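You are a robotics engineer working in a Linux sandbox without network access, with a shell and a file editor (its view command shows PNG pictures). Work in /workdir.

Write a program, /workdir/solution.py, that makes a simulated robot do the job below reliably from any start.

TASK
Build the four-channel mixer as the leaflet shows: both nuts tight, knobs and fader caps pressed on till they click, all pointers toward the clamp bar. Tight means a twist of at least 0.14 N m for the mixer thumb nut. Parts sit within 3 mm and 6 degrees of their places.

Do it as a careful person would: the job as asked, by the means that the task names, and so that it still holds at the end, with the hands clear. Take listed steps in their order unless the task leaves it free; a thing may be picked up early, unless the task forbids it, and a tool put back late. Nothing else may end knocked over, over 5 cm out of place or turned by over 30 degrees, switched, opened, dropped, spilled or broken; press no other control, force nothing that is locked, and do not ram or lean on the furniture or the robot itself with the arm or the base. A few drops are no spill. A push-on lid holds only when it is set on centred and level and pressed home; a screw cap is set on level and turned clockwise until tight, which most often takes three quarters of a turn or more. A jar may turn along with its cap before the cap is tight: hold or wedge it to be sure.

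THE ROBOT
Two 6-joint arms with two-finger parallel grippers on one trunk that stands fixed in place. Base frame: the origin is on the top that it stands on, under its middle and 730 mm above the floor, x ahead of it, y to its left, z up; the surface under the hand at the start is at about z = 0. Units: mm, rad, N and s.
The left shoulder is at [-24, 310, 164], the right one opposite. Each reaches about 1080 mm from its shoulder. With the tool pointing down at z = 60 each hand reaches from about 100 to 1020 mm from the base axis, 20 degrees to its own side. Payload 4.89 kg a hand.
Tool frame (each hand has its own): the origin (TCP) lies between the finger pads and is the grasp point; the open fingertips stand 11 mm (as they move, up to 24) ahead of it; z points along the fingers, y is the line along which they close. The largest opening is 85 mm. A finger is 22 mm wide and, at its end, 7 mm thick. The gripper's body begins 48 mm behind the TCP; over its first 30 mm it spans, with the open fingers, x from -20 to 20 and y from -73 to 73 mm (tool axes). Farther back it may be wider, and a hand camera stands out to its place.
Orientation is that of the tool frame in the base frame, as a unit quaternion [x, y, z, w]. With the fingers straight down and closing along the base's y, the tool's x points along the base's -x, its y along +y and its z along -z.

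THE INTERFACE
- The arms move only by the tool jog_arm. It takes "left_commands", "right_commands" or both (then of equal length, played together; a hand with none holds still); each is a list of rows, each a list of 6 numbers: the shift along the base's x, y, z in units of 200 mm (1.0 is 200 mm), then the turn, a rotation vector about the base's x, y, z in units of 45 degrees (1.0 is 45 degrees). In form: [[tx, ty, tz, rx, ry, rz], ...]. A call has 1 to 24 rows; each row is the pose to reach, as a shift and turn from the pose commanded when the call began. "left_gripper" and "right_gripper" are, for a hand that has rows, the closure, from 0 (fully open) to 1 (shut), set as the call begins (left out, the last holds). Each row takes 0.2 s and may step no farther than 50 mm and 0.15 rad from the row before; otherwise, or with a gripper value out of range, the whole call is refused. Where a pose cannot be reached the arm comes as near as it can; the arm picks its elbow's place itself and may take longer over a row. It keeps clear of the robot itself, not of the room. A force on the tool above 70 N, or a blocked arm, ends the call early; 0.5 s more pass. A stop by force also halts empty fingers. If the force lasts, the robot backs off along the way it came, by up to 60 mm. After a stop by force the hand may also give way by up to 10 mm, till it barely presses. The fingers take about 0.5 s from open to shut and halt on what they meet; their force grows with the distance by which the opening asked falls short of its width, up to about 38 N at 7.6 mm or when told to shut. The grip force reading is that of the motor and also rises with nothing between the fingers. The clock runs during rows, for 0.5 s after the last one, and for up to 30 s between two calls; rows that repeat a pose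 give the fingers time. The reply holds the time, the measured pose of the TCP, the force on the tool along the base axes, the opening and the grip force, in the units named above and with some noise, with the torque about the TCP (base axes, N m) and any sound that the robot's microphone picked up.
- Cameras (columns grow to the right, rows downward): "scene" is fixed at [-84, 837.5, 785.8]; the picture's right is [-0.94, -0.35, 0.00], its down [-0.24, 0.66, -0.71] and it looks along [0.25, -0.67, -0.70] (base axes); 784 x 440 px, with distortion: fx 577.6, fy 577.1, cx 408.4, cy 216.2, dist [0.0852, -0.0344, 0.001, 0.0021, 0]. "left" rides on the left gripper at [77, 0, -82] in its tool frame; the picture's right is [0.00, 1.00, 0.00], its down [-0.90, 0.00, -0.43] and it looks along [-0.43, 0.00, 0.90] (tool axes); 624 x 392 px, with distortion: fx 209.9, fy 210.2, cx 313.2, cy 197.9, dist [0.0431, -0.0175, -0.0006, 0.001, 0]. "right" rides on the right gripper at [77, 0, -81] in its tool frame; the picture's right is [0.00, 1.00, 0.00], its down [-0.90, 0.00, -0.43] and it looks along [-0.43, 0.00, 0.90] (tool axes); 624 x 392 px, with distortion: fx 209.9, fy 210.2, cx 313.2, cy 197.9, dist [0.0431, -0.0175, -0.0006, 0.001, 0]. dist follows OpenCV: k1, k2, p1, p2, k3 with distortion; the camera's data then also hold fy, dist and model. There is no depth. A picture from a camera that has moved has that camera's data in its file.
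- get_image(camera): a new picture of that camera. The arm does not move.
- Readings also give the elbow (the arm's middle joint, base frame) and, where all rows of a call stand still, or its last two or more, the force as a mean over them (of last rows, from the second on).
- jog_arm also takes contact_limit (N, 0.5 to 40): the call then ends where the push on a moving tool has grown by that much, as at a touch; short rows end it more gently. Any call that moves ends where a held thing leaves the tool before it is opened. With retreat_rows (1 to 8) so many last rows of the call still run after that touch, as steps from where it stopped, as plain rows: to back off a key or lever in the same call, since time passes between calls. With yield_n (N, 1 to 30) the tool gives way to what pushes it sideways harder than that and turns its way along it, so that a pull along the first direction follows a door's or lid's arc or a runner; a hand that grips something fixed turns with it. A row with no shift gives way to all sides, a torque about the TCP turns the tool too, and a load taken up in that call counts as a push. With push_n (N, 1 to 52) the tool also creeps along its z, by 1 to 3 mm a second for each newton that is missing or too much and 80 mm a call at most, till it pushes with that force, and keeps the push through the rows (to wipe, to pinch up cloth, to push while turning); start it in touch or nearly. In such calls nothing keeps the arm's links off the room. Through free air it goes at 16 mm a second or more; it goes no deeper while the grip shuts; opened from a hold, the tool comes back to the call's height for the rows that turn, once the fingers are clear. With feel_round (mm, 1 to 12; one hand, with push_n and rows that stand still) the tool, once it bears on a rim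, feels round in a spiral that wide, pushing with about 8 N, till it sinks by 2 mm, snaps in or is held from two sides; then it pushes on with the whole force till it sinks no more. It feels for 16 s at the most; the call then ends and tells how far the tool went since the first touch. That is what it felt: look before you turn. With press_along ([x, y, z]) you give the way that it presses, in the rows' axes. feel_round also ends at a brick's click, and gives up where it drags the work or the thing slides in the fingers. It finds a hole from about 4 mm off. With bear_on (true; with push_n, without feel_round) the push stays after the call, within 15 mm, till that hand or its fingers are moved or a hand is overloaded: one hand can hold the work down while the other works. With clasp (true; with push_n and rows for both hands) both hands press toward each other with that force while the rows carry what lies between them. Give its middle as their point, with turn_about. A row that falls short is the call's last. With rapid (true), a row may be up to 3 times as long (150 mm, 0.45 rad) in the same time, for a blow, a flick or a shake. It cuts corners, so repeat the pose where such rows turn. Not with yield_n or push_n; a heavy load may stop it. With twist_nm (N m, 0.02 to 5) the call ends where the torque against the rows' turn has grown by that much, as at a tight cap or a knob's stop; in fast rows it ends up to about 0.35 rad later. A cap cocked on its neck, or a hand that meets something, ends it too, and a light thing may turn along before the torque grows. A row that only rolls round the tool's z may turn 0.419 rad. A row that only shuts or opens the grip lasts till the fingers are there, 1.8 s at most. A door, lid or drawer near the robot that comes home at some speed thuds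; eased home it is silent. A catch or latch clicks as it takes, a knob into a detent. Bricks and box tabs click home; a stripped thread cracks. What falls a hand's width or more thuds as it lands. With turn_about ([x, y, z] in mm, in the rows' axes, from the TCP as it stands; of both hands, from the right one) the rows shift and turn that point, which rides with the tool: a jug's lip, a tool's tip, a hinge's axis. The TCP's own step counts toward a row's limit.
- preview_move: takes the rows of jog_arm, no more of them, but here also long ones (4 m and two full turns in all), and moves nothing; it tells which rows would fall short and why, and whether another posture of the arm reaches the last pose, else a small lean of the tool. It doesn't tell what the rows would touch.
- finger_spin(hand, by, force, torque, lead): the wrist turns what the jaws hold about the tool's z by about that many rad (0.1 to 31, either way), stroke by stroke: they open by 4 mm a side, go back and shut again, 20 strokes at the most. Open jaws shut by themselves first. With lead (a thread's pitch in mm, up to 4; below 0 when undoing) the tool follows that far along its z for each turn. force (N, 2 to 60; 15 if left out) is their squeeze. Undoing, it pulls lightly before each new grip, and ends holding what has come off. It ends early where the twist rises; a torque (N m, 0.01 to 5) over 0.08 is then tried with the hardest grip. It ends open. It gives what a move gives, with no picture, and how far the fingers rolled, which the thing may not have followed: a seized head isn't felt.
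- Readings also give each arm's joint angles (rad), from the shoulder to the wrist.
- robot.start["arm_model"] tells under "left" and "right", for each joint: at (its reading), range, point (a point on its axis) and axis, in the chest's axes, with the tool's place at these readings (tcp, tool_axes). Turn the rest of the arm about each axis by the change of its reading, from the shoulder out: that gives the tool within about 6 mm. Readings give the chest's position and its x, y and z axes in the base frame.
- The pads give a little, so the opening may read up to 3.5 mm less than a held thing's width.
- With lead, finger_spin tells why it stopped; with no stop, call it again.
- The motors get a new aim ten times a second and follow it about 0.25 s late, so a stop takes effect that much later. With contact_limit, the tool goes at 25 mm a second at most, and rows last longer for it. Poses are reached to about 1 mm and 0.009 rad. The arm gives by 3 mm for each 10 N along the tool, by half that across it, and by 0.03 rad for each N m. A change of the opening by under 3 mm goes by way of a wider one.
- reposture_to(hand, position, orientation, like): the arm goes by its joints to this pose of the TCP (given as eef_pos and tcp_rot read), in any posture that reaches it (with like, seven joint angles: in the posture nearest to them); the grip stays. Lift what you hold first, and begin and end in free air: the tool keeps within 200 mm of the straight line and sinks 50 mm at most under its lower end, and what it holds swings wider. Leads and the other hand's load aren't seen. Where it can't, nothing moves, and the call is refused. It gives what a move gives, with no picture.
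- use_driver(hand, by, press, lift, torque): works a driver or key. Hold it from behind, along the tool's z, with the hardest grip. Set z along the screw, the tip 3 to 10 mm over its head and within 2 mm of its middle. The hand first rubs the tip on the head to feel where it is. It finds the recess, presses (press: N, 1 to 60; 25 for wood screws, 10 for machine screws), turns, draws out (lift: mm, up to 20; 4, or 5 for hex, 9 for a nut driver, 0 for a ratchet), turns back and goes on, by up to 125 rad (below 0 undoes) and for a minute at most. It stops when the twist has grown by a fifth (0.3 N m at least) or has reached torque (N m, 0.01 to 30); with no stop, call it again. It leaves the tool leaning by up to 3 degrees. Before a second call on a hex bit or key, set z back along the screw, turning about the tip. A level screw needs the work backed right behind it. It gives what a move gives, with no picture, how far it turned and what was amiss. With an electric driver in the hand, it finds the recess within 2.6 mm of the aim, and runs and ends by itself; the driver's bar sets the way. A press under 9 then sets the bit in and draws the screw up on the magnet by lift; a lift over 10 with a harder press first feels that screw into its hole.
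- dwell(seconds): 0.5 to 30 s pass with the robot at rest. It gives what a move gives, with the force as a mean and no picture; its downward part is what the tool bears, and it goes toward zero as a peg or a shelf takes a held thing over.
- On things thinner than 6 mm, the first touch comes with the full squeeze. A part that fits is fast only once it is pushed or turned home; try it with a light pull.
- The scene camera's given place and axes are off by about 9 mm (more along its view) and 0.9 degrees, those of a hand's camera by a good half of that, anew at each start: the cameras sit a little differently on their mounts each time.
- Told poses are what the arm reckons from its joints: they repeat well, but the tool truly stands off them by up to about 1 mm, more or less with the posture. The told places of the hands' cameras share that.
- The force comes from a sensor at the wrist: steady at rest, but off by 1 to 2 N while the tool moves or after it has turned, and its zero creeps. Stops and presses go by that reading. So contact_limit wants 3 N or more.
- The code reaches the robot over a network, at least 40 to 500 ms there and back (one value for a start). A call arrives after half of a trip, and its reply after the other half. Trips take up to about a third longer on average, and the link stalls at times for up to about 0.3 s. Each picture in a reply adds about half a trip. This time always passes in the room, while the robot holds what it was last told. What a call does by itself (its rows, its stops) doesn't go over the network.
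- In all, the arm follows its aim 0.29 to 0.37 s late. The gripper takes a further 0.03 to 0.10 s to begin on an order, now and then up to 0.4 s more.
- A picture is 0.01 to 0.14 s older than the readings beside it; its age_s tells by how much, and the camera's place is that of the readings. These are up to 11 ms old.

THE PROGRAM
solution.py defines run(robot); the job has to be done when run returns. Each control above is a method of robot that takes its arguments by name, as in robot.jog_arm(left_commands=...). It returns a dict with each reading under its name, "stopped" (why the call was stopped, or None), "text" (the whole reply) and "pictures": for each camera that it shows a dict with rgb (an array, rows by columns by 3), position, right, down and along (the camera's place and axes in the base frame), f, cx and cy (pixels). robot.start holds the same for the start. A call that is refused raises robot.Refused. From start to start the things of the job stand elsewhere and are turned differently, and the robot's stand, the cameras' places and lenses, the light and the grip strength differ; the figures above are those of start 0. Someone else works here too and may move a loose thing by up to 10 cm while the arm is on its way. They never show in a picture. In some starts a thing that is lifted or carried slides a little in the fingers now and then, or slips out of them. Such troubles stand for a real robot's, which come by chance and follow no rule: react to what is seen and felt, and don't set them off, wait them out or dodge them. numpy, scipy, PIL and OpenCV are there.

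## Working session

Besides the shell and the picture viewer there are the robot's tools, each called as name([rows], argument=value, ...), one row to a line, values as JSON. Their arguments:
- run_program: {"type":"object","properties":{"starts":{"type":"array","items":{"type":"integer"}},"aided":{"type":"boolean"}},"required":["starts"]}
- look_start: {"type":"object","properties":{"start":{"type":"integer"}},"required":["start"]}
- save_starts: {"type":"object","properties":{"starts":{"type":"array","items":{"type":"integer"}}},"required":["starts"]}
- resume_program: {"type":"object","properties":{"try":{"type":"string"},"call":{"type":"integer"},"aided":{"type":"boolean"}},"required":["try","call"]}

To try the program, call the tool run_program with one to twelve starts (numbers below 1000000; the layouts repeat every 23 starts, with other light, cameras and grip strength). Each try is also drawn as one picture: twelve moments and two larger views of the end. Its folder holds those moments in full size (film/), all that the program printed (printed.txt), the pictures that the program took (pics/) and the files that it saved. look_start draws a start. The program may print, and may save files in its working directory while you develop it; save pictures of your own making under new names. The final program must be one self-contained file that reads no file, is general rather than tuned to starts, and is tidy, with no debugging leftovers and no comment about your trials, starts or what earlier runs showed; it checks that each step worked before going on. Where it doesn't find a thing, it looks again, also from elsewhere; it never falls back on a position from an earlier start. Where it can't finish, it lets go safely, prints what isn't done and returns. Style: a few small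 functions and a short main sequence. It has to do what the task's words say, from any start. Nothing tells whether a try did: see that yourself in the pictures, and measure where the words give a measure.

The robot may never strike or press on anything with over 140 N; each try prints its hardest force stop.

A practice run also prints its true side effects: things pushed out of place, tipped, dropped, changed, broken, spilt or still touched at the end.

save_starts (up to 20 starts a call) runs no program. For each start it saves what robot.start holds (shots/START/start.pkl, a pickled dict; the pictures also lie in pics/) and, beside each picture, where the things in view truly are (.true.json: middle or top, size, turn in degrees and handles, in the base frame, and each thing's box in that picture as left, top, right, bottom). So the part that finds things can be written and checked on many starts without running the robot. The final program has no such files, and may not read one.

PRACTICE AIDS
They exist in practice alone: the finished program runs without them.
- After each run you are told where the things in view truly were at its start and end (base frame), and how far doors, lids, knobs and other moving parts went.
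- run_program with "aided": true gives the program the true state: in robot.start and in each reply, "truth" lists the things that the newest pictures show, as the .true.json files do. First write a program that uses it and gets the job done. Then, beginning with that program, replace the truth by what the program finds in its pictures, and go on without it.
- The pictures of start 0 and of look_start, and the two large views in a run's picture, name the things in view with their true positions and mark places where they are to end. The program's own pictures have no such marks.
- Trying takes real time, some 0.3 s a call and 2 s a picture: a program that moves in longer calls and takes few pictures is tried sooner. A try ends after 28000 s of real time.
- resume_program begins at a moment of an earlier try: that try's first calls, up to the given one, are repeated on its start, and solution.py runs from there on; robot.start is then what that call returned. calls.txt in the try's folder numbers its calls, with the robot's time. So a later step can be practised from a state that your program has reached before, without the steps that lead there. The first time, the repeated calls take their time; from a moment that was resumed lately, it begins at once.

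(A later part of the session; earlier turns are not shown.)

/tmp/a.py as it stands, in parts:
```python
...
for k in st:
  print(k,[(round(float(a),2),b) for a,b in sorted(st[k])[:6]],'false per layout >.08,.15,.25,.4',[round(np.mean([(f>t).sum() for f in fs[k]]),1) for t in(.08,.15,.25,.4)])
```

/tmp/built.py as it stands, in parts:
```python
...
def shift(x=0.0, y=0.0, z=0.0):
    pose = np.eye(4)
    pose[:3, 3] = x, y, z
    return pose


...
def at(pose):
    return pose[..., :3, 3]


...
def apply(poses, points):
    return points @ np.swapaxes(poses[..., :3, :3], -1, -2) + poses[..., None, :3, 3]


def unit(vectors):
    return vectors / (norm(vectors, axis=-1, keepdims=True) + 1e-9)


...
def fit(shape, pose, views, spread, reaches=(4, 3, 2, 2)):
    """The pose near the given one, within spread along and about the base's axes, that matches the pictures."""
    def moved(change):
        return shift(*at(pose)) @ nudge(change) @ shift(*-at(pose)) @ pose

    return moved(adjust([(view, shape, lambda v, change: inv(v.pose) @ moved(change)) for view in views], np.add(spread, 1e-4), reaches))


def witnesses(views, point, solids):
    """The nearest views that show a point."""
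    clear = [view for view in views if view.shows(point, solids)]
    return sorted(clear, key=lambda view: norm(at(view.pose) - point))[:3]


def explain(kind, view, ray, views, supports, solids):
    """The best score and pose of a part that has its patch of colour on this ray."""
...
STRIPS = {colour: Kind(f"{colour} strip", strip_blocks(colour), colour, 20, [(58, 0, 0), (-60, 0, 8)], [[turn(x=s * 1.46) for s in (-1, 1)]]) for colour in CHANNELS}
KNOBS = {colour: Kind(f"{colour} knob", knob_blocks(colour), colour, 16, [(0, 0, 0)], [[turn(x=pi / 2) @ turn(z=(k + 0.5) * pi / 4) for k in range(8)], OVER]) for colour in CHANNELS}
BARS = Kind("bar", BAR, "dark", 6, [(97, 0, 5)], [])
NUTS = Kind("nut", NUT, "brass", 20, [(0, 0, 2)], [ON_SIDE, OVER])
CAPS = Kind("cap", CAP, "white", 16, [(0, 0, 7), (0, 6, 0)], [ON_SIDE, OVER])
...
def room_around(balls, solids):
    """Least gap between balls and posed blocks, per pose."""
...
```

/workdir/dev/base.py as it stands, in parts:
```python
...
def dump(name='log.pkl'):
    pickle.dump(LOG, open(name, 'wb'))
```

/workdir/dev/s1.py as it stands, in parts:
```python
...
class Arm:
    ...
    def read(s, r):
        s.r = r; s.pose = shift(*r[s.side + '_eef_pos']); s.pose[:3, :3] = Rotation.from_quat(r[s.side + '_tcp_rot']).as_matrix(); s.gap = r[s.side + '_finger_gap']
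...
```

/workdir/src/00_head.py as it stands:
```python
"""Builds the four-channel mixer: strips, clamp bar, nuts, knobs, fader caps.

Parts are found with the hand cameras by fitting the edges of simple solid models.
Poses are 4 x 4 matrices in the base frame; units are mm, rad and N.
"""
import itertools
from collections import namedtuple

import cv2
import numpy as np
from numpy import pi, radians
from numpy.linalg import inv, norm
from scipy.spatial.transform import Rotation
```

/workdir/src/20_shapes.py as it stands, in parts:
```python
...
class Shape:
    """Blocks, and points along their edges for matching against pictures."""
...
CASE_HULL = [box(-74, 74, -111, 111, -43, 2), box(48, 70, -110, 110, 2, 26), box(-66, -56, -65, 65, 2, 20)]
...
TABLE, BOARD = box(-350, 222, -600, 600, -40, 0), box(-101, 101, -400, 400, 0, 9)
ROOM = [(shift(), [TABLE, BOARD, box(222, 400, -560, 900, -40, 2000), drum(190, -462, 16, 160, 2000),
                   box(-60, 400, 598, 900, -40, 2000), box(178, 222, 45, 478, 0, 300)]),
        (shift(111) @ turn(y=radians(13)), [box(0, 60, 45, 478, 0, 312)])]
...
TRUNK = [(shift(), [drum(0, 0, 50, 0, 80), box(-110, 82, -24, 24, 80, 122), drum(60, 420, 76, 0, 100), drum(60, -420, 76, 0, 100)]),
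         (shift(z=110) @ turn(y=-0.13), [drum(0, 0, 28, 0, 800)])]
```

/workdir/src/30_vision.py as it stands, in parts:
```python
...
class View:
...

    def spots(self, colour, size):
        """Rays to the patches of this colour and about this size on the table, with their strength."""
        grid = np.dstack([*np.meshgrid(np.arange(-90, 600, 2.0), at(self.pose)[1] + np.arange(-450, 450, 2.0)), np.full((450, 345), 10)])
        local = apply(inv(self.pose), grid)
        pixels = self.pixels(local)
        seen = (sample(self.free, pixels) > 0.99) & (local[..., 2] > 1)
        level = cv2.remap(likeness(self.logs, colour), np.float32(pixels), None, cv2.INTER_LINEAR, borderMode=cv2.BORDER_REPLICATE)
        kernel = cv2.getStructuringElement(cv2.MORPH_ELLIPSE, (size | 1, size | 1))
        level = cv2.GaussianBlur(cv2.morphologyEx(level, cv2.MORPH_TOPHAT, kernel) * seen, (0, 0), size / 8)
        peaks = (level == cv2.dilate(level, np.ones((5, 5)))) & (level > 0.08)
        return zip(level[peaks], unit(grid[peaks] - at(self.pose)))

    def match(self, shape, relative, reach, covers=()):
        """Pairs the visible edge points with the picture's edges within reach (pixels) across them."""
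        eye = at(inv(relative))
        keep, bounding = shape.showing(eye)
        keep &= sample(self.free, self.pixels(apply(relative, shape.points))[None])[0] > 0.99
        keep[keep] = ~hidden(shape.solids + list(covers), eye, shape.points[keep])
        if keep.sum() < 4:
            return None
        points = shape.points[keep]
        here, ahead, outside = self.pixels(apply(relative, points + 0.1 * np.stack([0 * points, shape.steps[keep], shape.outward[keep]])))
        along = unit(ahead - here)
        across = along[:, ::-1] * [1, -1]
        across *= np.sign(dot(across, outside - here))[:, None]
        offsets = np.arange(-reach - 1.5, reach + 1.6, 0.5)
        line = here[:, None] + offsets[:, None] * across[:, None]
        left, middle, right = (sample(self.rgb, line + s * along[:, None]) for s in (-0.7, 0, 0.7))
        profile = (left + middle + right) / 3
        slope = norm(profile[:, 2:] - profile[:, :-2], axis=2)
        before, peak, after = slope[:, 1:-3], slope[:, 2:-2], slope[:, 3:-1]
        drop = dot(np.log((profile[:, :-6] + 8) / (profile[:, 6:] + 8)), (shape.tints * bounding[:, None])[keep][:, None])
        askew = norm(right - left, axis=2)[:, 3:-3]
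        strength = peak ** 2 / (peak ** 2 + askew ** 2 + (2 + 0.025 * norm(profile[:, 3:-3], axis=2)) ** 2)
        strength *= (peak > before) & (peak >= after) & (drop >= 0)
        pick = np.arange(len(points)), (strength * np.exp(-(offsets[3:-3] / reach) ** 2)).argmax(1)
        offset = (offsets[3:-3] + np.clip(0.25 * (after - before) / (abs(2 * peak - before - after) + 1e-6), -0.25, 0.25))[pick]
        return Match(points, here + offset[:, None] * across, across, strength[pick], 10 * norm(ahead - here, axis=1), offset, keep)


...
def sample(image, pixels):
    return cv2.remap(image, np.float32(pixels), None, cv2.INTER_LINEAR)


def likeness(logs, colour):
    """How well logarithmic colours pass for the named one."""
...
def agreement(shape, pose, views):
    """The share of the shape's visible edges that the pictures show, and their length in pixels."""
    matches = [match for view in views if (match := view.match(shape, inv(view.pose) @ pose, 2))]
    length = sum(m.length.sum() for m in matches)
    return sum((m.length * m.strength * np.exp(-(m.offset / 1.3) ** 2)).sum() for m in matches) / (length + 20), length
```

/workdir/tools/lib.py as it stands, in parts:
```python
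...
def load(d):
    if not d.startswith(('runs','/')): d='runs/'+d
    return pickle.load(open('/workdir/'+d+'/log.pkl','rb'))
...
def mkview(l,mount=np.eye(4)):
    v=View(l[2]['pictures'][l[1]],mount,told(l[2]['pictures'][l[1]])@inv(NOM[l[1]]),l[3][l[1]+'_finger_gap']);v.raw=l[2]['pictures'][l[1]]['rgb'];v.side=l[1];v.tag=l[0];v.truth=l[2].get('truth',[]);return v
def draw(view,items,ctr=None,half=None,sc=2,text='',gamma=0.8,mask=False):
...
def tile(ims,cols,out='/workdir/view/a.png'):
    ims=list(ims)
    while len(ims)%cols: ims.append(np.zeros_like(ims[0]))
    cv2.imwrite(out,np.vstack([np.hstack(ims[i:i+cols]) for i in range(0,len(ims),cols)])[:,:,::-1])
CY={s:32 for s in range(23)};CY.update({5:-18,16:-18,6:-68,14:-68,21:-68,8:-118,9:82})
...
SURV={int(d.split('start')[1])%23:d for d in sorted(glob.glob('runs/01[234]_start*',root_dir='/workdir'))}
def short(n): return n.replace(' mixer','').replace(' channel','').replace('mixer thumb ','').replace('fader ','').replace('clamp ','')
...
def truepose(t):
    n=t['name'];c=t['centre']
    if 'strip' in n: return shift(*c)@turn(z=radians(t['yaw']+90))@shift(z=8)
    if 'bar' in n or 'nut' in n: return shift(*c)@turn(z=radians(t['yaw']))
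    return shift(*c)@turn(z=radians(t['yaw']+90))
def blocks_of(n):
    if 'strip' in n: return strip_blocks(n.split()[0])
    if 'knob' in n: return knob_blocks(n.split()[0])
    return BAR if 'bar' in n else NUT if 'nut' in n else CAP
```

```bash
cd /workdir; python - <<'E'
p='/workdir/src/30_vision.py';s=open(p).read()
a=s.index('    def spots');b=s.index('    def match')
s=s[:a]+'''    @cached_property
    def plan(self):
        """A 2 mm grid over the table, where it shows in the picture, and whether it does."""
        grid = np.dstack([*np.meshgrid(np.arange(-90, 600, 2.0), at(self.pose)[1] + np.arange(-400, 400, 2.0)), np.full((400, 345), 10)])
        local = apply(inv(self.pose), grid)
        pixels = np.float32(self.pixels(local))
        return grid, pixels, (sample(self.free, pixels) > 0.99) & (local[..., 2] > 1)

    def spots(self, colour, size):
        """Strength and ray of each roundish patch of this colour and about this size on the table."""
        grid, pixels, seen = self.plan
        level = cv2.remap(likeness(self.logs, colour), pixels, None, cv2.INTER_LINEAR, borderMode=cv2.BORDER_REPLICATE)
        level = cv2.GaussianBlur(level, (0, 0), size / 5)
        xx, xy, yy = (cv2.Sobel(level, -1, 2 - k, k) for k in range(3))
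        level = -((xx + yy) / 2 + np.hypot((xx - yy) / 2, xy)) * (size / 6) ** 2 * seen
        peaks = (level == cv2.dilate(level, np.ones((7, 7)))) & (level > 0.08)
        return zip(level[peaks], unit(grid[peaks] - at(self.pose)))

'''+s[b:]
open(p,'w').write(s)
p='/workdir/src/00_head.py';s=open(p).read()
s=s.replace("from collections import namedtuple\n","from collections import namedtuple\nfrom functools import cached_property\n")
open(p,'w').write(s)
E
sed -i 's/\[round(np.mean(\[(f>t).sum() for f in fs\[k\]\]),1)/[round(float(np.mean([(f>t).sum() for f in fs[k]])),1)/' /tmp/a.py; time python /tmp/a.py
```

```text
red knob [(0.33, 5), (0.34, 13), (0.35, 5), (0.35, 8), (0.38, 12), (0.39, 9)] false per layout >.08,.15,.25,.4 [0.4, 0.3, 0.0, 0.0]
yellow knob [(0.5, 9), (0.53, 14), (0.57, 0), (0.57, 3), (0.59, 11), (0.6, 14)] false per layout >.08,.15,.25,.4 [35.0, 12.3, 7.4, 3.9]
green knob [(0.22, 8), (0.25, 20), (0.26, 17), (0.27, 6), (0.29, 16), (0.3, 5)] false per layout >.08,.15,.25,.4 [0.3, 0.2, 0.0, 0.0]
blue knob [(0.17, 18), (0.19, 9), (0.2, 19), (0.21, 21), (0.21, 2), (0.21, 9)] false per layout >.08,.15,.25,.4 [0.4, 0.1, 0.0, 0.0]
bar [(0.46, 16), (0.47, 11), (0.48, 16), (0.49, 14), (0.5, 11), (0.53, 21)] false per layout >.08,.15,.25,.4 [161.0, 74.9, 31.3, 12.3]
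nut [(0.32, 0), (0.33, 10), (0.34, 16), (0.35, 17), (0.36, 13), (0.36, 5)] false per layout >.08,.15,.25,.4 [35.6, 12.4, 7.8, 6.7]
cap [(0.19, 18), (0.2, 1), (0.22, 6), (0.24, 16), (0.27, 14), (0.28, 12)] false per layout >.08,.15,.25,.4 [102.6, 46.1, 17.9, 6.3]
real	0m43.258s
user	0m42.470s
sys	0m1.066s
```

```bash
cd /workdir; cat > tools/inv.py <<'E'
exec(open('/workdir/tools/lib.py').read())
CAL,TR=pickle.load(open('dev/cal.pkl','rb'))
def on_ray(view,ray,solids):
    eye=at(view.pose);p=eye-ray*eye[2]/ray[2]
    pts=np.c_[np.linspace(p,p-ray*70/abs(ray[2]),24),np.full(24,3)][None]
    return room_around(pts,solids)[0]<0
OUT={}
for s in map(int,sys.argv[1:]):
  L=load(SURV[s]); V=[mkview(l,CAL[s,l[1]][1]) for l in L if l[0] in('survey',)]
  bench=shift(293,CY[s]); S=TRUNK+[(bench@p,b) for p,b in ROOM]+[(bench@shift(z=52),CASE_HULL[:1])]
  sup=[(bench,[TABLE,BOARD])];parts=[];t0=time.time();rec=[]
  for Ks,n in [([k],1) for k in STRIPS.values()]+[([KNOBS[c]],2) for c in('red','green','blue')]+[([KNOBS['yellow'],NUTS],4),([BARS],1),([CAPS],4)]:
    seeds=sorted([(q,v,ray) for v in V for q,ray in v.spots(Ks[0].colour,Ks[0].spot)],key=lambda a:-a[0]);got=0
    for q,v,ray in seeds:
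      if got==n: break
      if on_ray(v,ray,parts): continue
      rs=sorted([(r[0],K,r) for K in Ks for r in explain(K,v,ray,V,sup,S+parts)],key=lambda a:-a[0])
      sc,K,r=rs[0]
      if r[1] is None: continue
      tr=[t for t in TR[s] if short(t['name'])==K.name]
      t=min(tr,key=lambda t:norm(at(truepose(t))-at(r[1]))) if tr else None
      e=at(r[1]@shift(z=-8 if 'strip' in K.name else 0))-t['centre'] if t else np.full(3,999)
      rec.append((s,K.name,q,sc,r[1],r[2],r[3],e,t,[(round(a,2),k.name[-4:],x[2],x[3]) for a,k,x in rs[1:4] if x[1] is not None],[V.index(w) for w in r[6]]))
      if sc>0.42: parts.append((r[1],K.shape.solids));got+=1
    if got<n: print(s,'MISSING',Ks[0].name,n-got)
  pickle.dump(rec,open(f'/tmp/inv{s}.pkl','wb'));print(s,len(rec),round(time.time()-t0,1),flush=True)
E
export OMP_NUM_THREADS=1 OPENBLAS_NUM_THREADS=1; python tools/inv.py $(seq 0 11) > /tmp/o1 & python tools/inv.py $(seq 12 22) > /tmp/o2; wait; cat /tmp/o1 /tmp/o2 | tr '\n' ';'
cat > tools/invr.py <<'E'
import pickle,numpy as np,collections
np.set_printoptions(precision=1,suppress=True,linewidth=200)
E=collections.defaultdict(list)
for s in range(23):
  for s,name,q,sc,P,idx,h,e,t,alt,vs in pickle.load(open(f'/tmp/inv{s}.pkl','rb')):
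    tl=np.degrees(np.arccos(P[2,2].clip(-1,1)));k=name.split()[-1]
    true=np.linalg.norm(e)<15
    if true:
      dy=0
      if t.get('tilt',0)<30 and k!='nut':
        per=180 if k in('bar','cap') else 360
        dy=(np.degrees(np.arctan2(P[1,0],P[0,0]))-t['yaw']-(0 if k=='bar' else 90)+per/2)%per-per/2
      E[k].append([*e,dy,sc])
      if sc<0.47 or np.linalg.norm(e)>3.5 or abs(tl-t.get('tilt',0))>(8 if k not in('strip','bar') else 2.5) or abs(dy)>15: print(s,name,'sc %.2f'%sc,e,'tilt %d/%d'%(tl,t.get('tilt',0)),'dy %d'%dy,[(float(a),*b) for a,*b in alt[:2]])
    elif sc>0.36 and (k!='cap' or sc<0.5): print(s,name,'FALSE? %.2f'%sc,P[:3,3],idx,h)
for k in E: print(k,len(E[k]),np.median(E[k],0).round(2).tolist(),np.percentile(np.abs(E[k]),90,axis=0))
E
python tools/invr.py
```

```text
0 69 51.8;1 61 51.4;2 41 33.4;3 43 32.2;4 29 27.6;5 47 40.5;6 MISSING yellow knob 1;6 92 87.9;7 40 39.9;8 MISSING cap 1;8 156 87.9;9 39 33.1;10 37 33.3;11 62 53.6;12 51 45.8;13 54 51.2;14 45 36.6;15 45 34.7;16 59 55.9;17 MISSING yellow knob 1;17 MISSING cap 1;17 151 101.3;18 61 56.7;19 46 41.3;20 68 47.7;21 57 43.0;22 39 33.5;0 red strip FALSE? 0.38 [292.2 351.6  27.7] 1 0
0 blue strip FALSE? 0.38 [188.   49.4  18.5] 1 0.06
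0 blue strip FALSE? 0.37 [188.  38.  18.] 1 0.06
0 blue strip FALSE? 0.38 [188.   49.5  18.5] 1 0.06
0 blue strip FALSE? 0.38 [187.9  32.   18.6] 1 0.06
0 blue strip sc 0.36 [-9.4 -0.4  2.3] tilt 0/0 dy 0 [(0.28, 'trip', 1, 0.06), (0.26, 'trip', 0, 0)]
0 blue strip sc 0.38 [-8.3 -0.4  2.3] tilt 0/0 dy 0 [(0.29, 'trip', 1, 0.06), (0.26, 'trip', 0, 0)]
0 blue strip sc 0.35 [-8.8 -0.6  1.8] tilt 0/0 dy 0 [(0.33, 'trip', 0, 0), (0.29, 'trip', 1, 0.06)]
0 blue strip FALSE? 0.43 [395.2 180.1  18.6] 1 0.06
0 nut sc 0.48 [ 2.5 -0.3  2.7] tilt 2/0 dy 0 [(0.41, 'nut', 0, 0), (0.31, 'nut', 1, 0)]
0 bar sc 0.69 [ 0.6 -2.9  5.4] tilt 8/0 dy 0 [(0.66, 'bar', 0, 0), (0.18, 'bar', 0, 0.06)]
0 cap FALSE? 0.40 [358.1 252.1  20.4] 2 0.06
0 cap FALSE? 0.36 [344.9 251.   22.9] 2 0.06
0 cap FALSE? 0.37 [262.8 289.6  18.9] 2 0.06
0 cap sc 0.62 [ 0.5 -0.6  0.8] tilt 158/24 dy -4 [(0.62, 'cap', 0, 0.06), (0.56, 'cap', 1, 0.06)]
0 cap sc 0.61 [ 1.  -0.3  0. ] tilt 179/0 dy 2 [(0.56, 'cap', 2, 0.06), (0.52, 'cap', 0, 0)]
1 yellow strip sc 0.36 [-8.  -0.6  1.7] tilt 0/0 dy 0 [(0.32, 'trip', 1, 0), (0.29, 'trip', 0, 0)]
1 yellow strip FALSE? 0.36 [187.7  81.   17.1] 1 0.06
1 yellow strip sc 0.36 [-8.  -0.6  1.7] tilt 0/0 dy 0 [(0.29, 'trip', 0, 0), (0.27, 'trip', 1, 0.06)]
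1 blue knob sc 0.43 [ 0.5 -0.1 -0.5] tilt 0/0 dy -3 [(0.41, 'knob', 0, 0.06), (0.29, 'knob', 2, 0)]
1 cap FALSE? 0.50 [136.   34.3   7. ] 0 0
1 cap FALSE? 0.44 [367.3 227.3  15. ] 1 0
2 blue strip FALSE? 0.37 [349.7 261.4  43. ] 0 0
2 blue strip FALSE? 0.37 [349.7 261.4  43. ] 0 0
2 blue strip FALSE? 0.37 [349.7 261.4  43. ] 0 0
2 bar sc 0.64 [ 0.8 -3.2  5.9] tilt 0/0 dy 0 [(0.59, 'bar', 0, 0), (0.23, 'bar', 0, 0)]
3 red strip sc 0.55 [-2.4 -1.3  0. ] tilt 0/0 dy -179 [(0.52, 'trip', 0, 0.06), (0.39, 'trip', 1, 0)]
3 yellow strip sc 0.53 [0.1 2.  0. ] tilt 0/0 dy -179 [(0.49, 'trip', 0, 0.06), (0.26, 'trip', 1, 0)]
3 green strip FALSE? 0.38 [153.3 493.3  34. ] 0 0
3 blue strip FALSE? 0.39 [349.1 259.4  43. ] 0 0
3 blue strip FALSE? 0.39 [349.1 259.4  43. ] 0 0
3 blue strip sc 0.36 [-7.9 -0.1  2.7] tilt 0/0 dy 0 [(0.33, 'trip', 0, 0), (0.27, 'trip', 1, 0.06)]
3 blue strip FALSE? 0.39 [349.1 259.4  43. ] 0 0
3 blue strip sc 0.44 [-1.8 -0.1  2.5] tilt 0/0 dy -179 [(0.4, 'trip', 0, 0), (0.3, 'trip', 1, 0.06)]
3 green knob sc 0.35 [0.9 0.5 0.6] tilt 176/0 dy -96 [(0.31, 'knob', 0, 0), (0.26, 'knob', 2, 0)]
3 green knob sc 0.23 [  4.5  -1.8 -10. ] tilt 89/0 dy 145 [(0.19, 'knob', 1, 0.06), (0.17, 'knob', 0, 0)]
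3 green knob sc 0.47 [-0.2 -0.2  1.9] tilt 3/0 dy -144 [(0.33, 'knob', 2, 0.06), (0.31, 'knob', 0, 0)]
3 cap FALSE? 0.37 [ 472.2 -134.2    7. ] 0 0
3 cap FALSE? 0.43 [ 471.6 -134.5    9. ] 0 0.06
4 blue strip sc 0.38 [-9.   0.1  1.5] tilt 0/0 dy 0 [(0.34, 'trip', 0, 0), (0.24, 'trip', 1, 0.06)]
4 blue strip sc 0.44 [-0.2 -0.1  1.6] tilt 0/0 dy -179 [(0.39, 'trip', 0, 0), (0.24, 'trip', 1, 0.06)]
4 green knob sc 0.49 [ 0.3 -0.5  1.3] tilt 1/0 dy 160 [(0.48, 'knob', 0, 0), (0.39, 'knob', 2, 0)]
4 blue knob sc 0.48 [-0.3  0.  -0.5] tilt 0/0 dy -157 [(0.47, 'knob', 0, 0.06), (0.42, 'knob', 2, 0)]
4 blue knob sc 0.46 [-0.4 -0.2  0.8] tilt 3/0 dy -52 [(0.45, 'knob', 0, 0), (0.42, 'knob', 2, 0)]
4 yellow knob sc 0.47 [ 0.   0.1 -0.5] tilt 0/0 dy 132 [(0.46, 'knob', 2, 0), (0.45, 'knob', 0, 0.06)]
4 cap FALSE? 0.48 [ 249.1 -310.5   16. ] 2 0
4 cap sc 0.49 [ 0.9 -0.2  0.5] tilt 155/25 dy 2 [(0.48, 'cap', 0, 0.06), (0.35, 'cap', 1, 0.06)]
4 cap FALSE? 0.45 [ 201.3 -408.6    7. ] 0 0
5 blue strip sc 0.35 [-8.8 -1.   1.1] tilt 0/0 dy 0 [(0.3, 'trip', 0, 0), (0.29, 'trip', 1, 0.06)]
5 green knob sc 0.44 [-1.1 -1.2  0.8] tilt 5/0 dy -1 [(0.43, 'knob', 0, 0), (0.36, 'knob', 2, 0)]
5 blue knob sc 0.46 [ 0.1 -0.5  0. ] tilt 89/89 dy 0 [(0.4, 'knob', 1, 0.06), (0.28, 'knob', 0, 0)]
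5 yellow knob sc 0.45 [ 1.1 -0.4 -0.5] tilt 0/0 dy 0 [(0.43, 'knob', 0, 0.06), (0.36, 'knob', 2, 0)]
5 nut sc 0.44 [-0.2 -1.5  1.4] tilt 4/0 dy 0 [(0.42, 'nut', 0, 0), (0.28, 'knob', 0, 0)]
5 cap FALSE? 0.47 [ 261.  -245.8   17.5] 0 0.06
5 cap FALSE? 0.44 [ 490.1 -226.2    8.8] 1 0.06
5 cap sc 0.56 [-0.7 -0.2  0. ] tilt 179/0 dy 0 [(0.55, 'cap', 0, 0), (0.51, 'cap', 2, 0.06)]
6 green strip sc 0.58 [ 2.5  6.3 -6. ] tilt 0/7 dy 2 [(0.57, 'trip', 0, 0.06), (0.43, 'trip', 1, 0.06)]
6 blue strip sc 0.32 [-12.9   1.    2.6] tilt 0/0 dy 0 [(0.29, 'trip', 0, 0), (0.29, 'trip', 1, 0.06)]
6 blue strip FALSE? 0.36 [292.2 183.7  27. ] 1 0.06
6 blue strip sc 0.45 [-2.4  0.9  2.7] tilt 0/0 dy -179 [(0.33, 'trip', 0, 0), (0.31, 'trip', 1, 0)]
6 yellow knob sc 0.47 [-1.1  1.4 -0.5] tilt 0/0 dy -175 [(0.44, 'knob', 0, 0.06), (0.43, 'knob', 2, 0)]
6 nut sc 0.29 [ 0.  -0.9 -3. ] tilt 0/48 dy 0 [(0.28, 'nut', 2, 0.06), (0.27, 'nut', 0, 0.06)]
6 nut sc 0.29 [-0.1 -0.9 -3. ] tilt 0/48 dy 0 [(0.27, 'nut', 2, 0.06), (0.27, 'nut', 0, 0.06)]
6 nut sc 0.29 [-0.2 -1.  -3. ] tilt 0/48 dy 0 [(0.29, 'nut', 0, 0.06), (0.28, 'nut', 2, 0.06)]
6 bar sc 0.54 [ 0.7 -1.1  6. ] tilt 8/0 dy 0 [(0.49, 'bar', 0, 0), (0.19, 'bar', 0, 0)]
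6 cap FALSE? 0.40 [  66.6 -256.7    7. ] 0 0
6 cap FALSE? 0.41 [  66.8 -256.8    7. ] 0 0
6 cap sc 0.43 [1.4 1.  0. ] tilt 0/0 dy 0 [(0.4, 'cap', 2, 0), (0.4, 'cap', 0, 0.06)]
6 cap FALSE? 0.46 [365.1 127.8  15. ] 1 0
7 red strip FALSE? 0.38 [ 395.6 -209.9   18.7] 1 0
7 red strip FALSE? 0.38 [ 395.6 -209.9   18.7] 1 0
7 red strip sc 0.57 [-2.1  0.1  0. ] tilt 0/0 dy 179 [(0.54, 'trip', 0, 0.06), (0.41, 'trip', 1, 0)]
7 blue strip FALSE? 0.36 [349.  260.7  43. ] 0 0
7 blue strip FALSE? 0.36 [349.  260.7  43. ] 0 0
7 blue strip sc 0.47 [-0.2  0.5  1.4] tilt 0/0 dy -179 [(0.44, 'trip', 0, 0), (0.29, 'trip', 1, 0.06)]
7 yellow knob sc 0.57 [ 1.1 -0.5 -0.5] tilt 0/0 dy -145 [(0.51, 'knob', 0, 0.06), (0.47, 'knob', 2, 0)]
7 bar sc 0.61 [ 0.4 -0.2  2.8] tilt 7/4 dy 0 [(0.46, 'bar', 0, 0), (0.26, 'bar', 0, 0)]
8 yellow strip FALSE? 0.36 [ 187.9 -121.6   14.4] 1 0.06
8 yellow strip FALSE? 0.38 [265.5  45.7  44.6] 0 0.06
8 yellow strip FALSE? 0.39 [ 395.  -378.8   14.2] 1 0.06
8 yellow strip FALSE? 0.37 [293.7  56.1  27.4] 1 0.06
8 yellow strip FALSE? 0.45 [ 393.1 -368.7   23.2] 1 0.06
8 green strip sc 0.53 [1.6 0.8 2.1] tilt 5/6 dy -179 [(0.36, 'trip', 0, 0), (0.27, 'trip', 1, 0)]
8 green knob sc 0.34 [ 1.   0.5 -0.5] tilt 0/0 dy 177 [(0.29, 'knob', 0, 0.06), (0.26, 'knob', 2, 0)]
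8 green knob sc 0.40 [ 1.9  1.4 -0.5] tilt 0/0 dy 102 [(0.35, 'knob', 0, 0.06), (0.33, 'knob', 2, 0)]
8 green knob FALSE? 0.39 [333.  422.3   8. ] 1 0
8 green knob sc 0.39 [ 1.   0.4 -0.5] tilt 0/0 dy 4 [(0.36, 'knob', 0, 0.06), (0.26, 'knob', 2, 0)]
8 nut sc 0.47 [-0.3  0.5 -0.2] tilt 89/90 dy 0 [(0.35, 'nut', 2, 0), (0.35, 'nut', 0, 0.06)]
8 cap sc 0.38 [ 1.2  0.6 -0. ] tilt 0/0 dy 3 [(0.37, 'cap', 0, 0.06), (0.34, 'cap', 1, 0)]
8 cap FALSE? 0.39 [115.5 494.4  10.9] 1 0.06
8 cap FALSE? 0.38 [253.7  66.   19.5] 2 0.06
8 cap FALSE? 0.36 [ 503.8 -176.7    7.5] 2 0.06
8 cap FALSE? 0.40 [ 518.5 -481.5    8.7] 2 0.06
8 cap FALSE? 0.38 [-38.2  45.4   6. ] 1 0
8 cap FALSE? 0.36 [305.5 309.6   1.4] 2 0.06
8 cap FALSE? 0.36 [ 503.7 -399.4    6.3] 2 0.06
9 red strip FALSE? 0.38 [188.   36.1  15.1] 1 0.06
9 red strip sc 0.52 [-0.5  1.4  0. ] tilt 0/0 dy -179 [(0.5, 'trip', 0, 0.06), (0.34, 'trip', 1, 0.06)]
9 yellow strip sc 0.54 [1.3 0.6 0. ] tilt 0/0 dy 179 [(0.49, 'trip', 0, 0.06), (0.33, 'trip', 1, 0)]
9 blue strip FALSE? 0.38 [ 492.3 -209.4   39.5] 0 0.06
9 blue strip FALSE? 0.38 [349.9 311.8  43. ] 0 0
9 blue strip FALSE? 0.38 [349.9 311.8  43. ] 0 0
9 cap FALSE? 0.36 [ 74.4 -41.3   7. ] 0 0
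9 cap FALSE? 0.46 [ 517.5 -284.2   10.9] 2 0.06
11 red strip FALSE? 0.37 [349.9 332.2  43. ] 0 0
11 red strip FALSE? 0.40 [276.7 329.8  43. ] 0 0
11 red strip FALSE? 0.37 [187.6 -15.7  19.7] 1 0.06
11 yellow strip sc 0.51 [-0.5 -1.2  0. ] tilt 0/0 dy 179 [(0.46, 'trip', 0, 0.06), (0.3, 'trip', 1, 0)]
11 blue strip FALSE? 0.40 [306.1 275.2  43. ] 0 0
11 blue strip FALSE? 0.39 [233.6 275.4  43. ] 0 0
11 blue strip sc 0.53 [-0.2 -0.6  0. ] tilt 0/0 dy 179 [(0.48, 'trip', 0, 0.06), (0.31, 'trip', 1, 0)]
11 cap FALSE? 0.49 [ 445.  -401.4    7. ] 2 0
11 cap FALSE? 0.50 [ 383.3 -446.7    7. ] 0 0
12 red strip FALSE? 0.36 [290.7 351.8  27.7] 1 0
12 blue strip FALSE? 0.43 [159.1 264.1  40.4] 0 0.06
12 cap FALSE? 0.50 [ 142.7 -305.     7. ] 0 0
13 red strip FALSE? 0.37 [349. 334.  43.] 0 0
13 red strip FALSE? 0.37 [348.9 334.   43. ] 0 0
13 red strip FALSE? 0.37 [276.  331.3  43. ] 0 0
13 blue strip FALSE? 0.38 [348.7 261.4  43. ] 0 0
13 blue strip sc 0.35 [-8.4  1.5  1.7] tilt 0/0 dy 0 [(0.33, 'trip', 0, 0), (0.28, 'trip', 1, 0.06)]
13 blue strip FALSE? 0.38 [348.8 261.4  43. ] 0 0
13 blue strip FALSE? 0.38 [348.8 261.4  43. ] 0 0
13 cap FALSE? 0.36 [ 516.8 -245.7   11.7] 2 0.06
13 cap FALSE? 0.47 [367.1 228.   15. ] 1 0
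14 yellow strip sc 0.46 [-0.8  0.1  1.6] tilt 2/0 dy -179 [(0.45, 'trip', 0, 0), (0.38, 'trip', 1, 0.06)]
14 bar sc 0.64 [ 0.5  0.5 -0.1] tilt 7/4 dy 0 [(0.35, 'bar', 0, 0), (0.27, 'bar', 0, 0.06)]
14 cap FALSE? 0.41 [ -26.6 -419.8   12.6] 1 0.06
15 red strip sc 0.58 [-2.3  0.   0. ] tilt 0/0 dy 179 [(0.55, 'trip', 0, 0.06), (0.4, 'trip', 1, 0)]
15 yellow strip sc 0.48 [-1.5 -0.3  0. ] tilt 0/0 dy -179 [(0.47, 'trip', 0, 0.06), (0.37, 'trip', 1, 0.06)]
15 yellow knob sc 0.58 [-1.4 -0.3 -0.5] tilt 0/0 dy 178 [(0.55, 'knob', 0, 0.06), (0.49, 'knob', 2, 0)]
15 cap FALSE? 0.45 [ 147.7 -114.3    6. ] 1 0
16 red strip FALSE? 0.45 [275.5 279.3  43. ] 0 0
16 yellow strip sc 0.35 [-8.7 -0.5  1.6] tilt 0/0 dy 0 [(0.31, 'trip', 0, 0), (0.29, 'trip', 1, 0)]
16 blue strip sc 0.36 [-8.7 -0.2  1.9] tilt 0/0 dy 0 [(0.29, 'trip', 0, 0), (0.27, 'trip', 1, 0.06)]
16 blue strip sc 0.36 [-8.7 -0.2  1.9] tilt 0/0 dy 0 [(0.28, 'trip', 1, 0.06), (0.27, 'trip', 0, 0)]
16 cap sc 0.61 [-0.3 -0.1  0. ] tilt 179/0 dy 0 [(0.61, 'cap', 0, 0), (0.56, 'cap', 2, 0.06)]
17 yellow knob sc 0.49 [0.5 0.4 1.1] tilt 3/0 dy -166 [(0.47, 'knob', 0, 0), (0.43, 'knob', 2, 0)]
17 nut sc 0.36 [ 0.3 -4.5 -0.2] tilt 89/90 dy 0 [(0.35, 'nut', 1, 0.06), (0.32, 'nut', 0, 0)]
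17 nut sc 0.37 [ 0.3 -4.4 -0.2] tilt 89/90 dy 0 [(0.36, 'nut', 1, 0.06), (0.31, 'nut', 0, 0)]
17 nut sc 0.36 [ 0.3 -4.4 -0.2] tilt 89/90 dy 0 [(0.36, 'nut', 1, 0.06), (0.33, 'knob', 1, 0.06)]
17 nut sc 0.36 [ 0.3 -4.5 -0.2] tilt 89/90 dy 0 [(0.36, 'nut', 1, 0.06), (0.34, 'knob', 1, 0.06)]
17 bar sc 0.73 [0.1 0.1 1.2] tilt 7/0 dy 0 [(0.73, 'bar', 0, 0), (0.2, 'bar', 0, 0)]
17 cap FALSE? 0.36 [ 313.6 -387.3   14.8] 0 0.06
17 cap FALSE? 0.50 [ 423.4 -298.8    7. ] 0 0
17 cap FALSE? 0.40 [ -29.8 -423.3   17.8] 2 0.06
17 cap FALSE? 0.39 [ 286.6 -380.7   16.6] 2 0.06
18 yellow strip FALSE? 0.36 [326.1 194.9  44. ] 0 0.06
18 yellow strip FALSE? 0.36 [325.9 194.9  44. ] 0 0.06
18 blue strip FALSE? 0.37 [350. 261.  43.] 0 0
18 cap sc 0.32 [ 3.7 -5.4 -2.4] tilt 157/0 dy 86 [(0.32, 'cap', 2, 0), (0.28, 'cap', 0, 0)]
19 yellow strip FALSE? 0.36 [ 394.9 -171.8   18.7] 1 0
19 yellow strip FALSE? 0.36 [ 395.  -184.    18.7] 1 0
19 green strip sc 0.50 [1.2 1.1 0.2] tilt 7/6 dy -179 [(0.41, 'trip', 0, 0), (0.34, 'trip', 1, 0.06)]
20 red strip FALSE? 0.38 [275.8 329.4  43. ] 0 0
20 blue strip FALSE? 0.38 [348.8 259.   43. ] 0 0
20 blue strip FALSE? 0.38 [348.8 259.1  43. ] 0 0
20 blue strip FALSE? 0.40 [275.9 261.9  43. ] 0 0
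20 blue strip FALSE? 0.38 [348.8 259.   43. ] 0 0
20 blue strip sc 0.42 [-8.5 -0.8  1.2] tilt 0/0 dy 0 [(0.4, 'trip', 0, 0), (0.3, 'trip', 1, 0.06)]
20 green knob sc 0.53 [-0.2 -0.3  1.2] tilt 0/0 dy -155 [(0.51, 'knob', 0, 0), (0.43, 'knob', 1, 0)]
21 yellow strip FALSE? 0.36 [ 490.2 -262.8   41.3] 0 0.06
21 yellow strip FALSE? 0.37 [ 501.7 -359.5   24. ] 0 0.06
21 yellow strip FALSE? 0.37 [ 499.4 -279.7   28.8] 0 0.06
21 yellow strip FALSE? 0.42 [265.3  95.6  45. ] 0 0.06
21 yellow strip sc 0.44 [ 0.2 -0.   1.7] tilt 0/0 dy 179 [(0.39, 'trip', 0, 0), (0.28, 'trip', 1, 0.06)]
21 green strip sc 0.41 [-0.3  2.   1.9] tilt 6/6 dy 179 [(0.3, 'trip', 1, 0.06), (0.27, 'trip', 0, 0)]
21 blue strip FALSE? 0.38 [233.  165.3  44.7] 0 0.06
21 blue strip FALSE? 0.38 [233.  165.3  44.7] 0 0.06
21 yellow knob sc 0.52 [ 1.  -1.1 -0.5] tilt 0/0 dy 160 [(0.49, 'knob', 0, 0.06), (0.45, 'knob', 2, 0)]
21 bar sc 0.67 [2.2 0.3 2.2] tilt 12/0 dy 0 [(0.67, 'bar', 0, 0), (0.61, 'bar', 0, 0.06)]
21 cap sc 0.34 [-10.2  -1.1   0. ] tilt 0/0 dy -8 [(0.26, 'cap', 0, 0.06), (0.22, 'cap', 2, 0)]
21 cap sc 0.63 [0.6 0.1 0. ] tilt 179/0 dy 0 [(0.61, 'cap', 0, 0), (0.58, 'cap', 2, 0.06)]
22 yellow strip FALSE? 0.37 [ 392.8 -172.1   27.7] 1 0
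22 yellow strip FALSE? 0.38 [ 392.9 -195.9   27.7] 1 0
22 yellow strip FALSE? 0.37 [ 394.5 -189.    18.7] 1 0
22 yellow strip FALSE? 0.38 [ 395.3 -240.8   20.9] 1 0.06
22 yellow strip FALSE? 0.37 [ 394.2 -224.6   26.9] 1 0.06
22 yellow knob sc 0.46 [-0.3  0.3  0. ] tilt 90/90 dy 0 [(0.41, 'knob', 1, 0.06), (0.32, 'nut', 0, 0)]
strip 102 [-0.02, -0.07, 1.58, 0.0, 0.6] [  8.3   1.3   2.3 179.8   0.7]
knob 189 [0.22, -0.14, -0.5, -0.06, 0.62] [1.3 1.  1.4 6.6 0.7]
nut 51 [0.25, -0.47, 0.0, 0.0, 0.63] [1.3 1.5 2.  0.  0.7]
bar 23 [0.17, -0.48, 0.0, 0.14, 0.7] [0.8 1.3 4.9 0.5 0.8]
cap 40 [0.1, -0.14, 0.0, -0.25, 0.58] [1.4 1.1 0.9 3.1 0.6]
```

```bash
cd /workdir; cat > /tmp/a.py <<'E'
exec(open('/workdir/tools/lib.py').read())
CAL,TR=pickle.load(open('dev/cal.pkl','rb'))
import collections
E=collections.defaultdict(list);ims=[]
for s in range(23):
  L=load(SURV[s]); V=[mkview(l,CAL[s,l[1]][1]) for l in L if l[0] in('survey',)]
  bench=shift(293,CY[s]); S=TRUNK+[(bench@p,b) for p,b in ROOM]+[(bench@shift(z=52),CASE_HULL[:1])];row=collections.defaultdict(list)
  for t in TR[s]:
    if t.get('tilt',1): continue
    P=truepose(t); sh=Shape(blocks_of(t['name']),2);k=t['name'].split()[-1]
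    if k=='knob': P=P@shift(z=-.5)
    W=witnesses(V,at(P),S)
    if len(W)<2: continue
    Q=fit(sh,P,W,[3,3,6,0,0,.03],(3,2,2,2,2));E[k].append(np.r_[at(Q)-at(P),agreement(sh,Q,W)[0]]);row[W[0].side].append(at(Q)-at(P))
    if k=='bar' and s in(0,2): ims+=[draw(v,[(sh,P)],at(P),105,3) for v in W]
  print(s,{k:np.median(v,0).round(1).tolist() for k,v in row.items()},end=' ')
for k in E: print(k,len(E[k]),np.mean(E[k],0),np.std(E[k],0))
tile(ims,3)
E
time python /tmp/a.py
```

```text
0 {'left': [0.9, -0.7, 2.1], 'right': [1.0, -0.4, 0.9]} 1 {'left': [0.4, -0.5, 2.1], 'right': [0.5, 0.0, 1.2]} 2 {'left': [0.5, 0.7, 1.3], 'right': [0.4, 0.0, 0.9]} 3 {'left': [0.1, -0.9, 1.3], 'right': [0.0, -0.5, 1.7]} 4 {'left': [-0.5, -0.2, 1.3], 'right': [-0.1, -0.3, 1.1]} 5 {'left': [-0.2, -1.0, 1.5], 'right': [0.1, -0.8, 1.4]} 6 {'left': [-1.4, 0.3, 1.9], 'right': [0.3, 0.2, 0.8]} 7 {'left': [0.4, 0.4, 1.2], 'right': [0.8, -0.5, 0.2]} 8 {'left': [0.8, 0.3, 1.8], 'right': [0.2, 0.3, 1.1]} 9 {'left': [1.1, 0.8, 0.5], 'right': [0.7, -0.4, 1.2]} 10 {'left': [0.3, -0.5, 1.5], 'right': [-0.6, 0.6, 1.3]} 11 {'left': [0.7, -0.6, 0.9], 'right': [0.5, -0.6, 0.7]} 12 {'left': [-0.5, -1.1, 1.5], 'right': [-0.2, -0.4, 0.9]} 13 {'left': [-0.2, 1.0, 1.1], 'right': [-0.1, 0.5, 0.3]} 14 {'left': [0.5, 0.7, 1.7], 'right': [0.3, 0.2, 1.0]} 15 {'left': [-0.4, 0.3, 1.0], 'right': [-0.7, 0.1, 1.6]} 16 {'left': [-0.8, -0.5, 1.8], 'right': [-0.4, -0.2, 1.0]} 17 {'left': [0.9, -0.5, 1.9], 'right': [0.5, -0.2, 1.6]} 18 {'left': [0.7, 0.4, 1.5], 'right': [0.7, -0.1, 1.0]} 19 {'left': [0.5, -0.5, 1.3], 'right': [0.1, -0.7, 1.3]} 20 {'left': [-0.1, -1.1, 1.1], 'right': [-0.2, -0.3, 1.4]} 21 {'left': [0.7, 0.0, 1.6], 'right': [0.7, 0.0, 1.2]} 22 {'left': [-0.1, 0.1, 1.1], 'right': [-0.3, -0.2, 1.0]} strip 75 [ 0.17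 -0.14  1.45  0.7 ] [0.63 0.67 0.54 0.04]
bar 18 [ 0.24 -0.36  1.64  0.72] [0.48 1.01 2.18 0.05]
nut 42 [ 0.24 -0.27  1.02  0.66] [0.86 0.49 0.6  0.07]
knob 174 [ 0.17 -0.14  1.16  0.66] [0.72 0.54 0.59 0.06]
cap 34 [0.14 0.08 0.69 0.58] [0.65 0.46 0.51 0.06]
real	0m21.961s
user	0m21.531s
sys	0m0.410s
```

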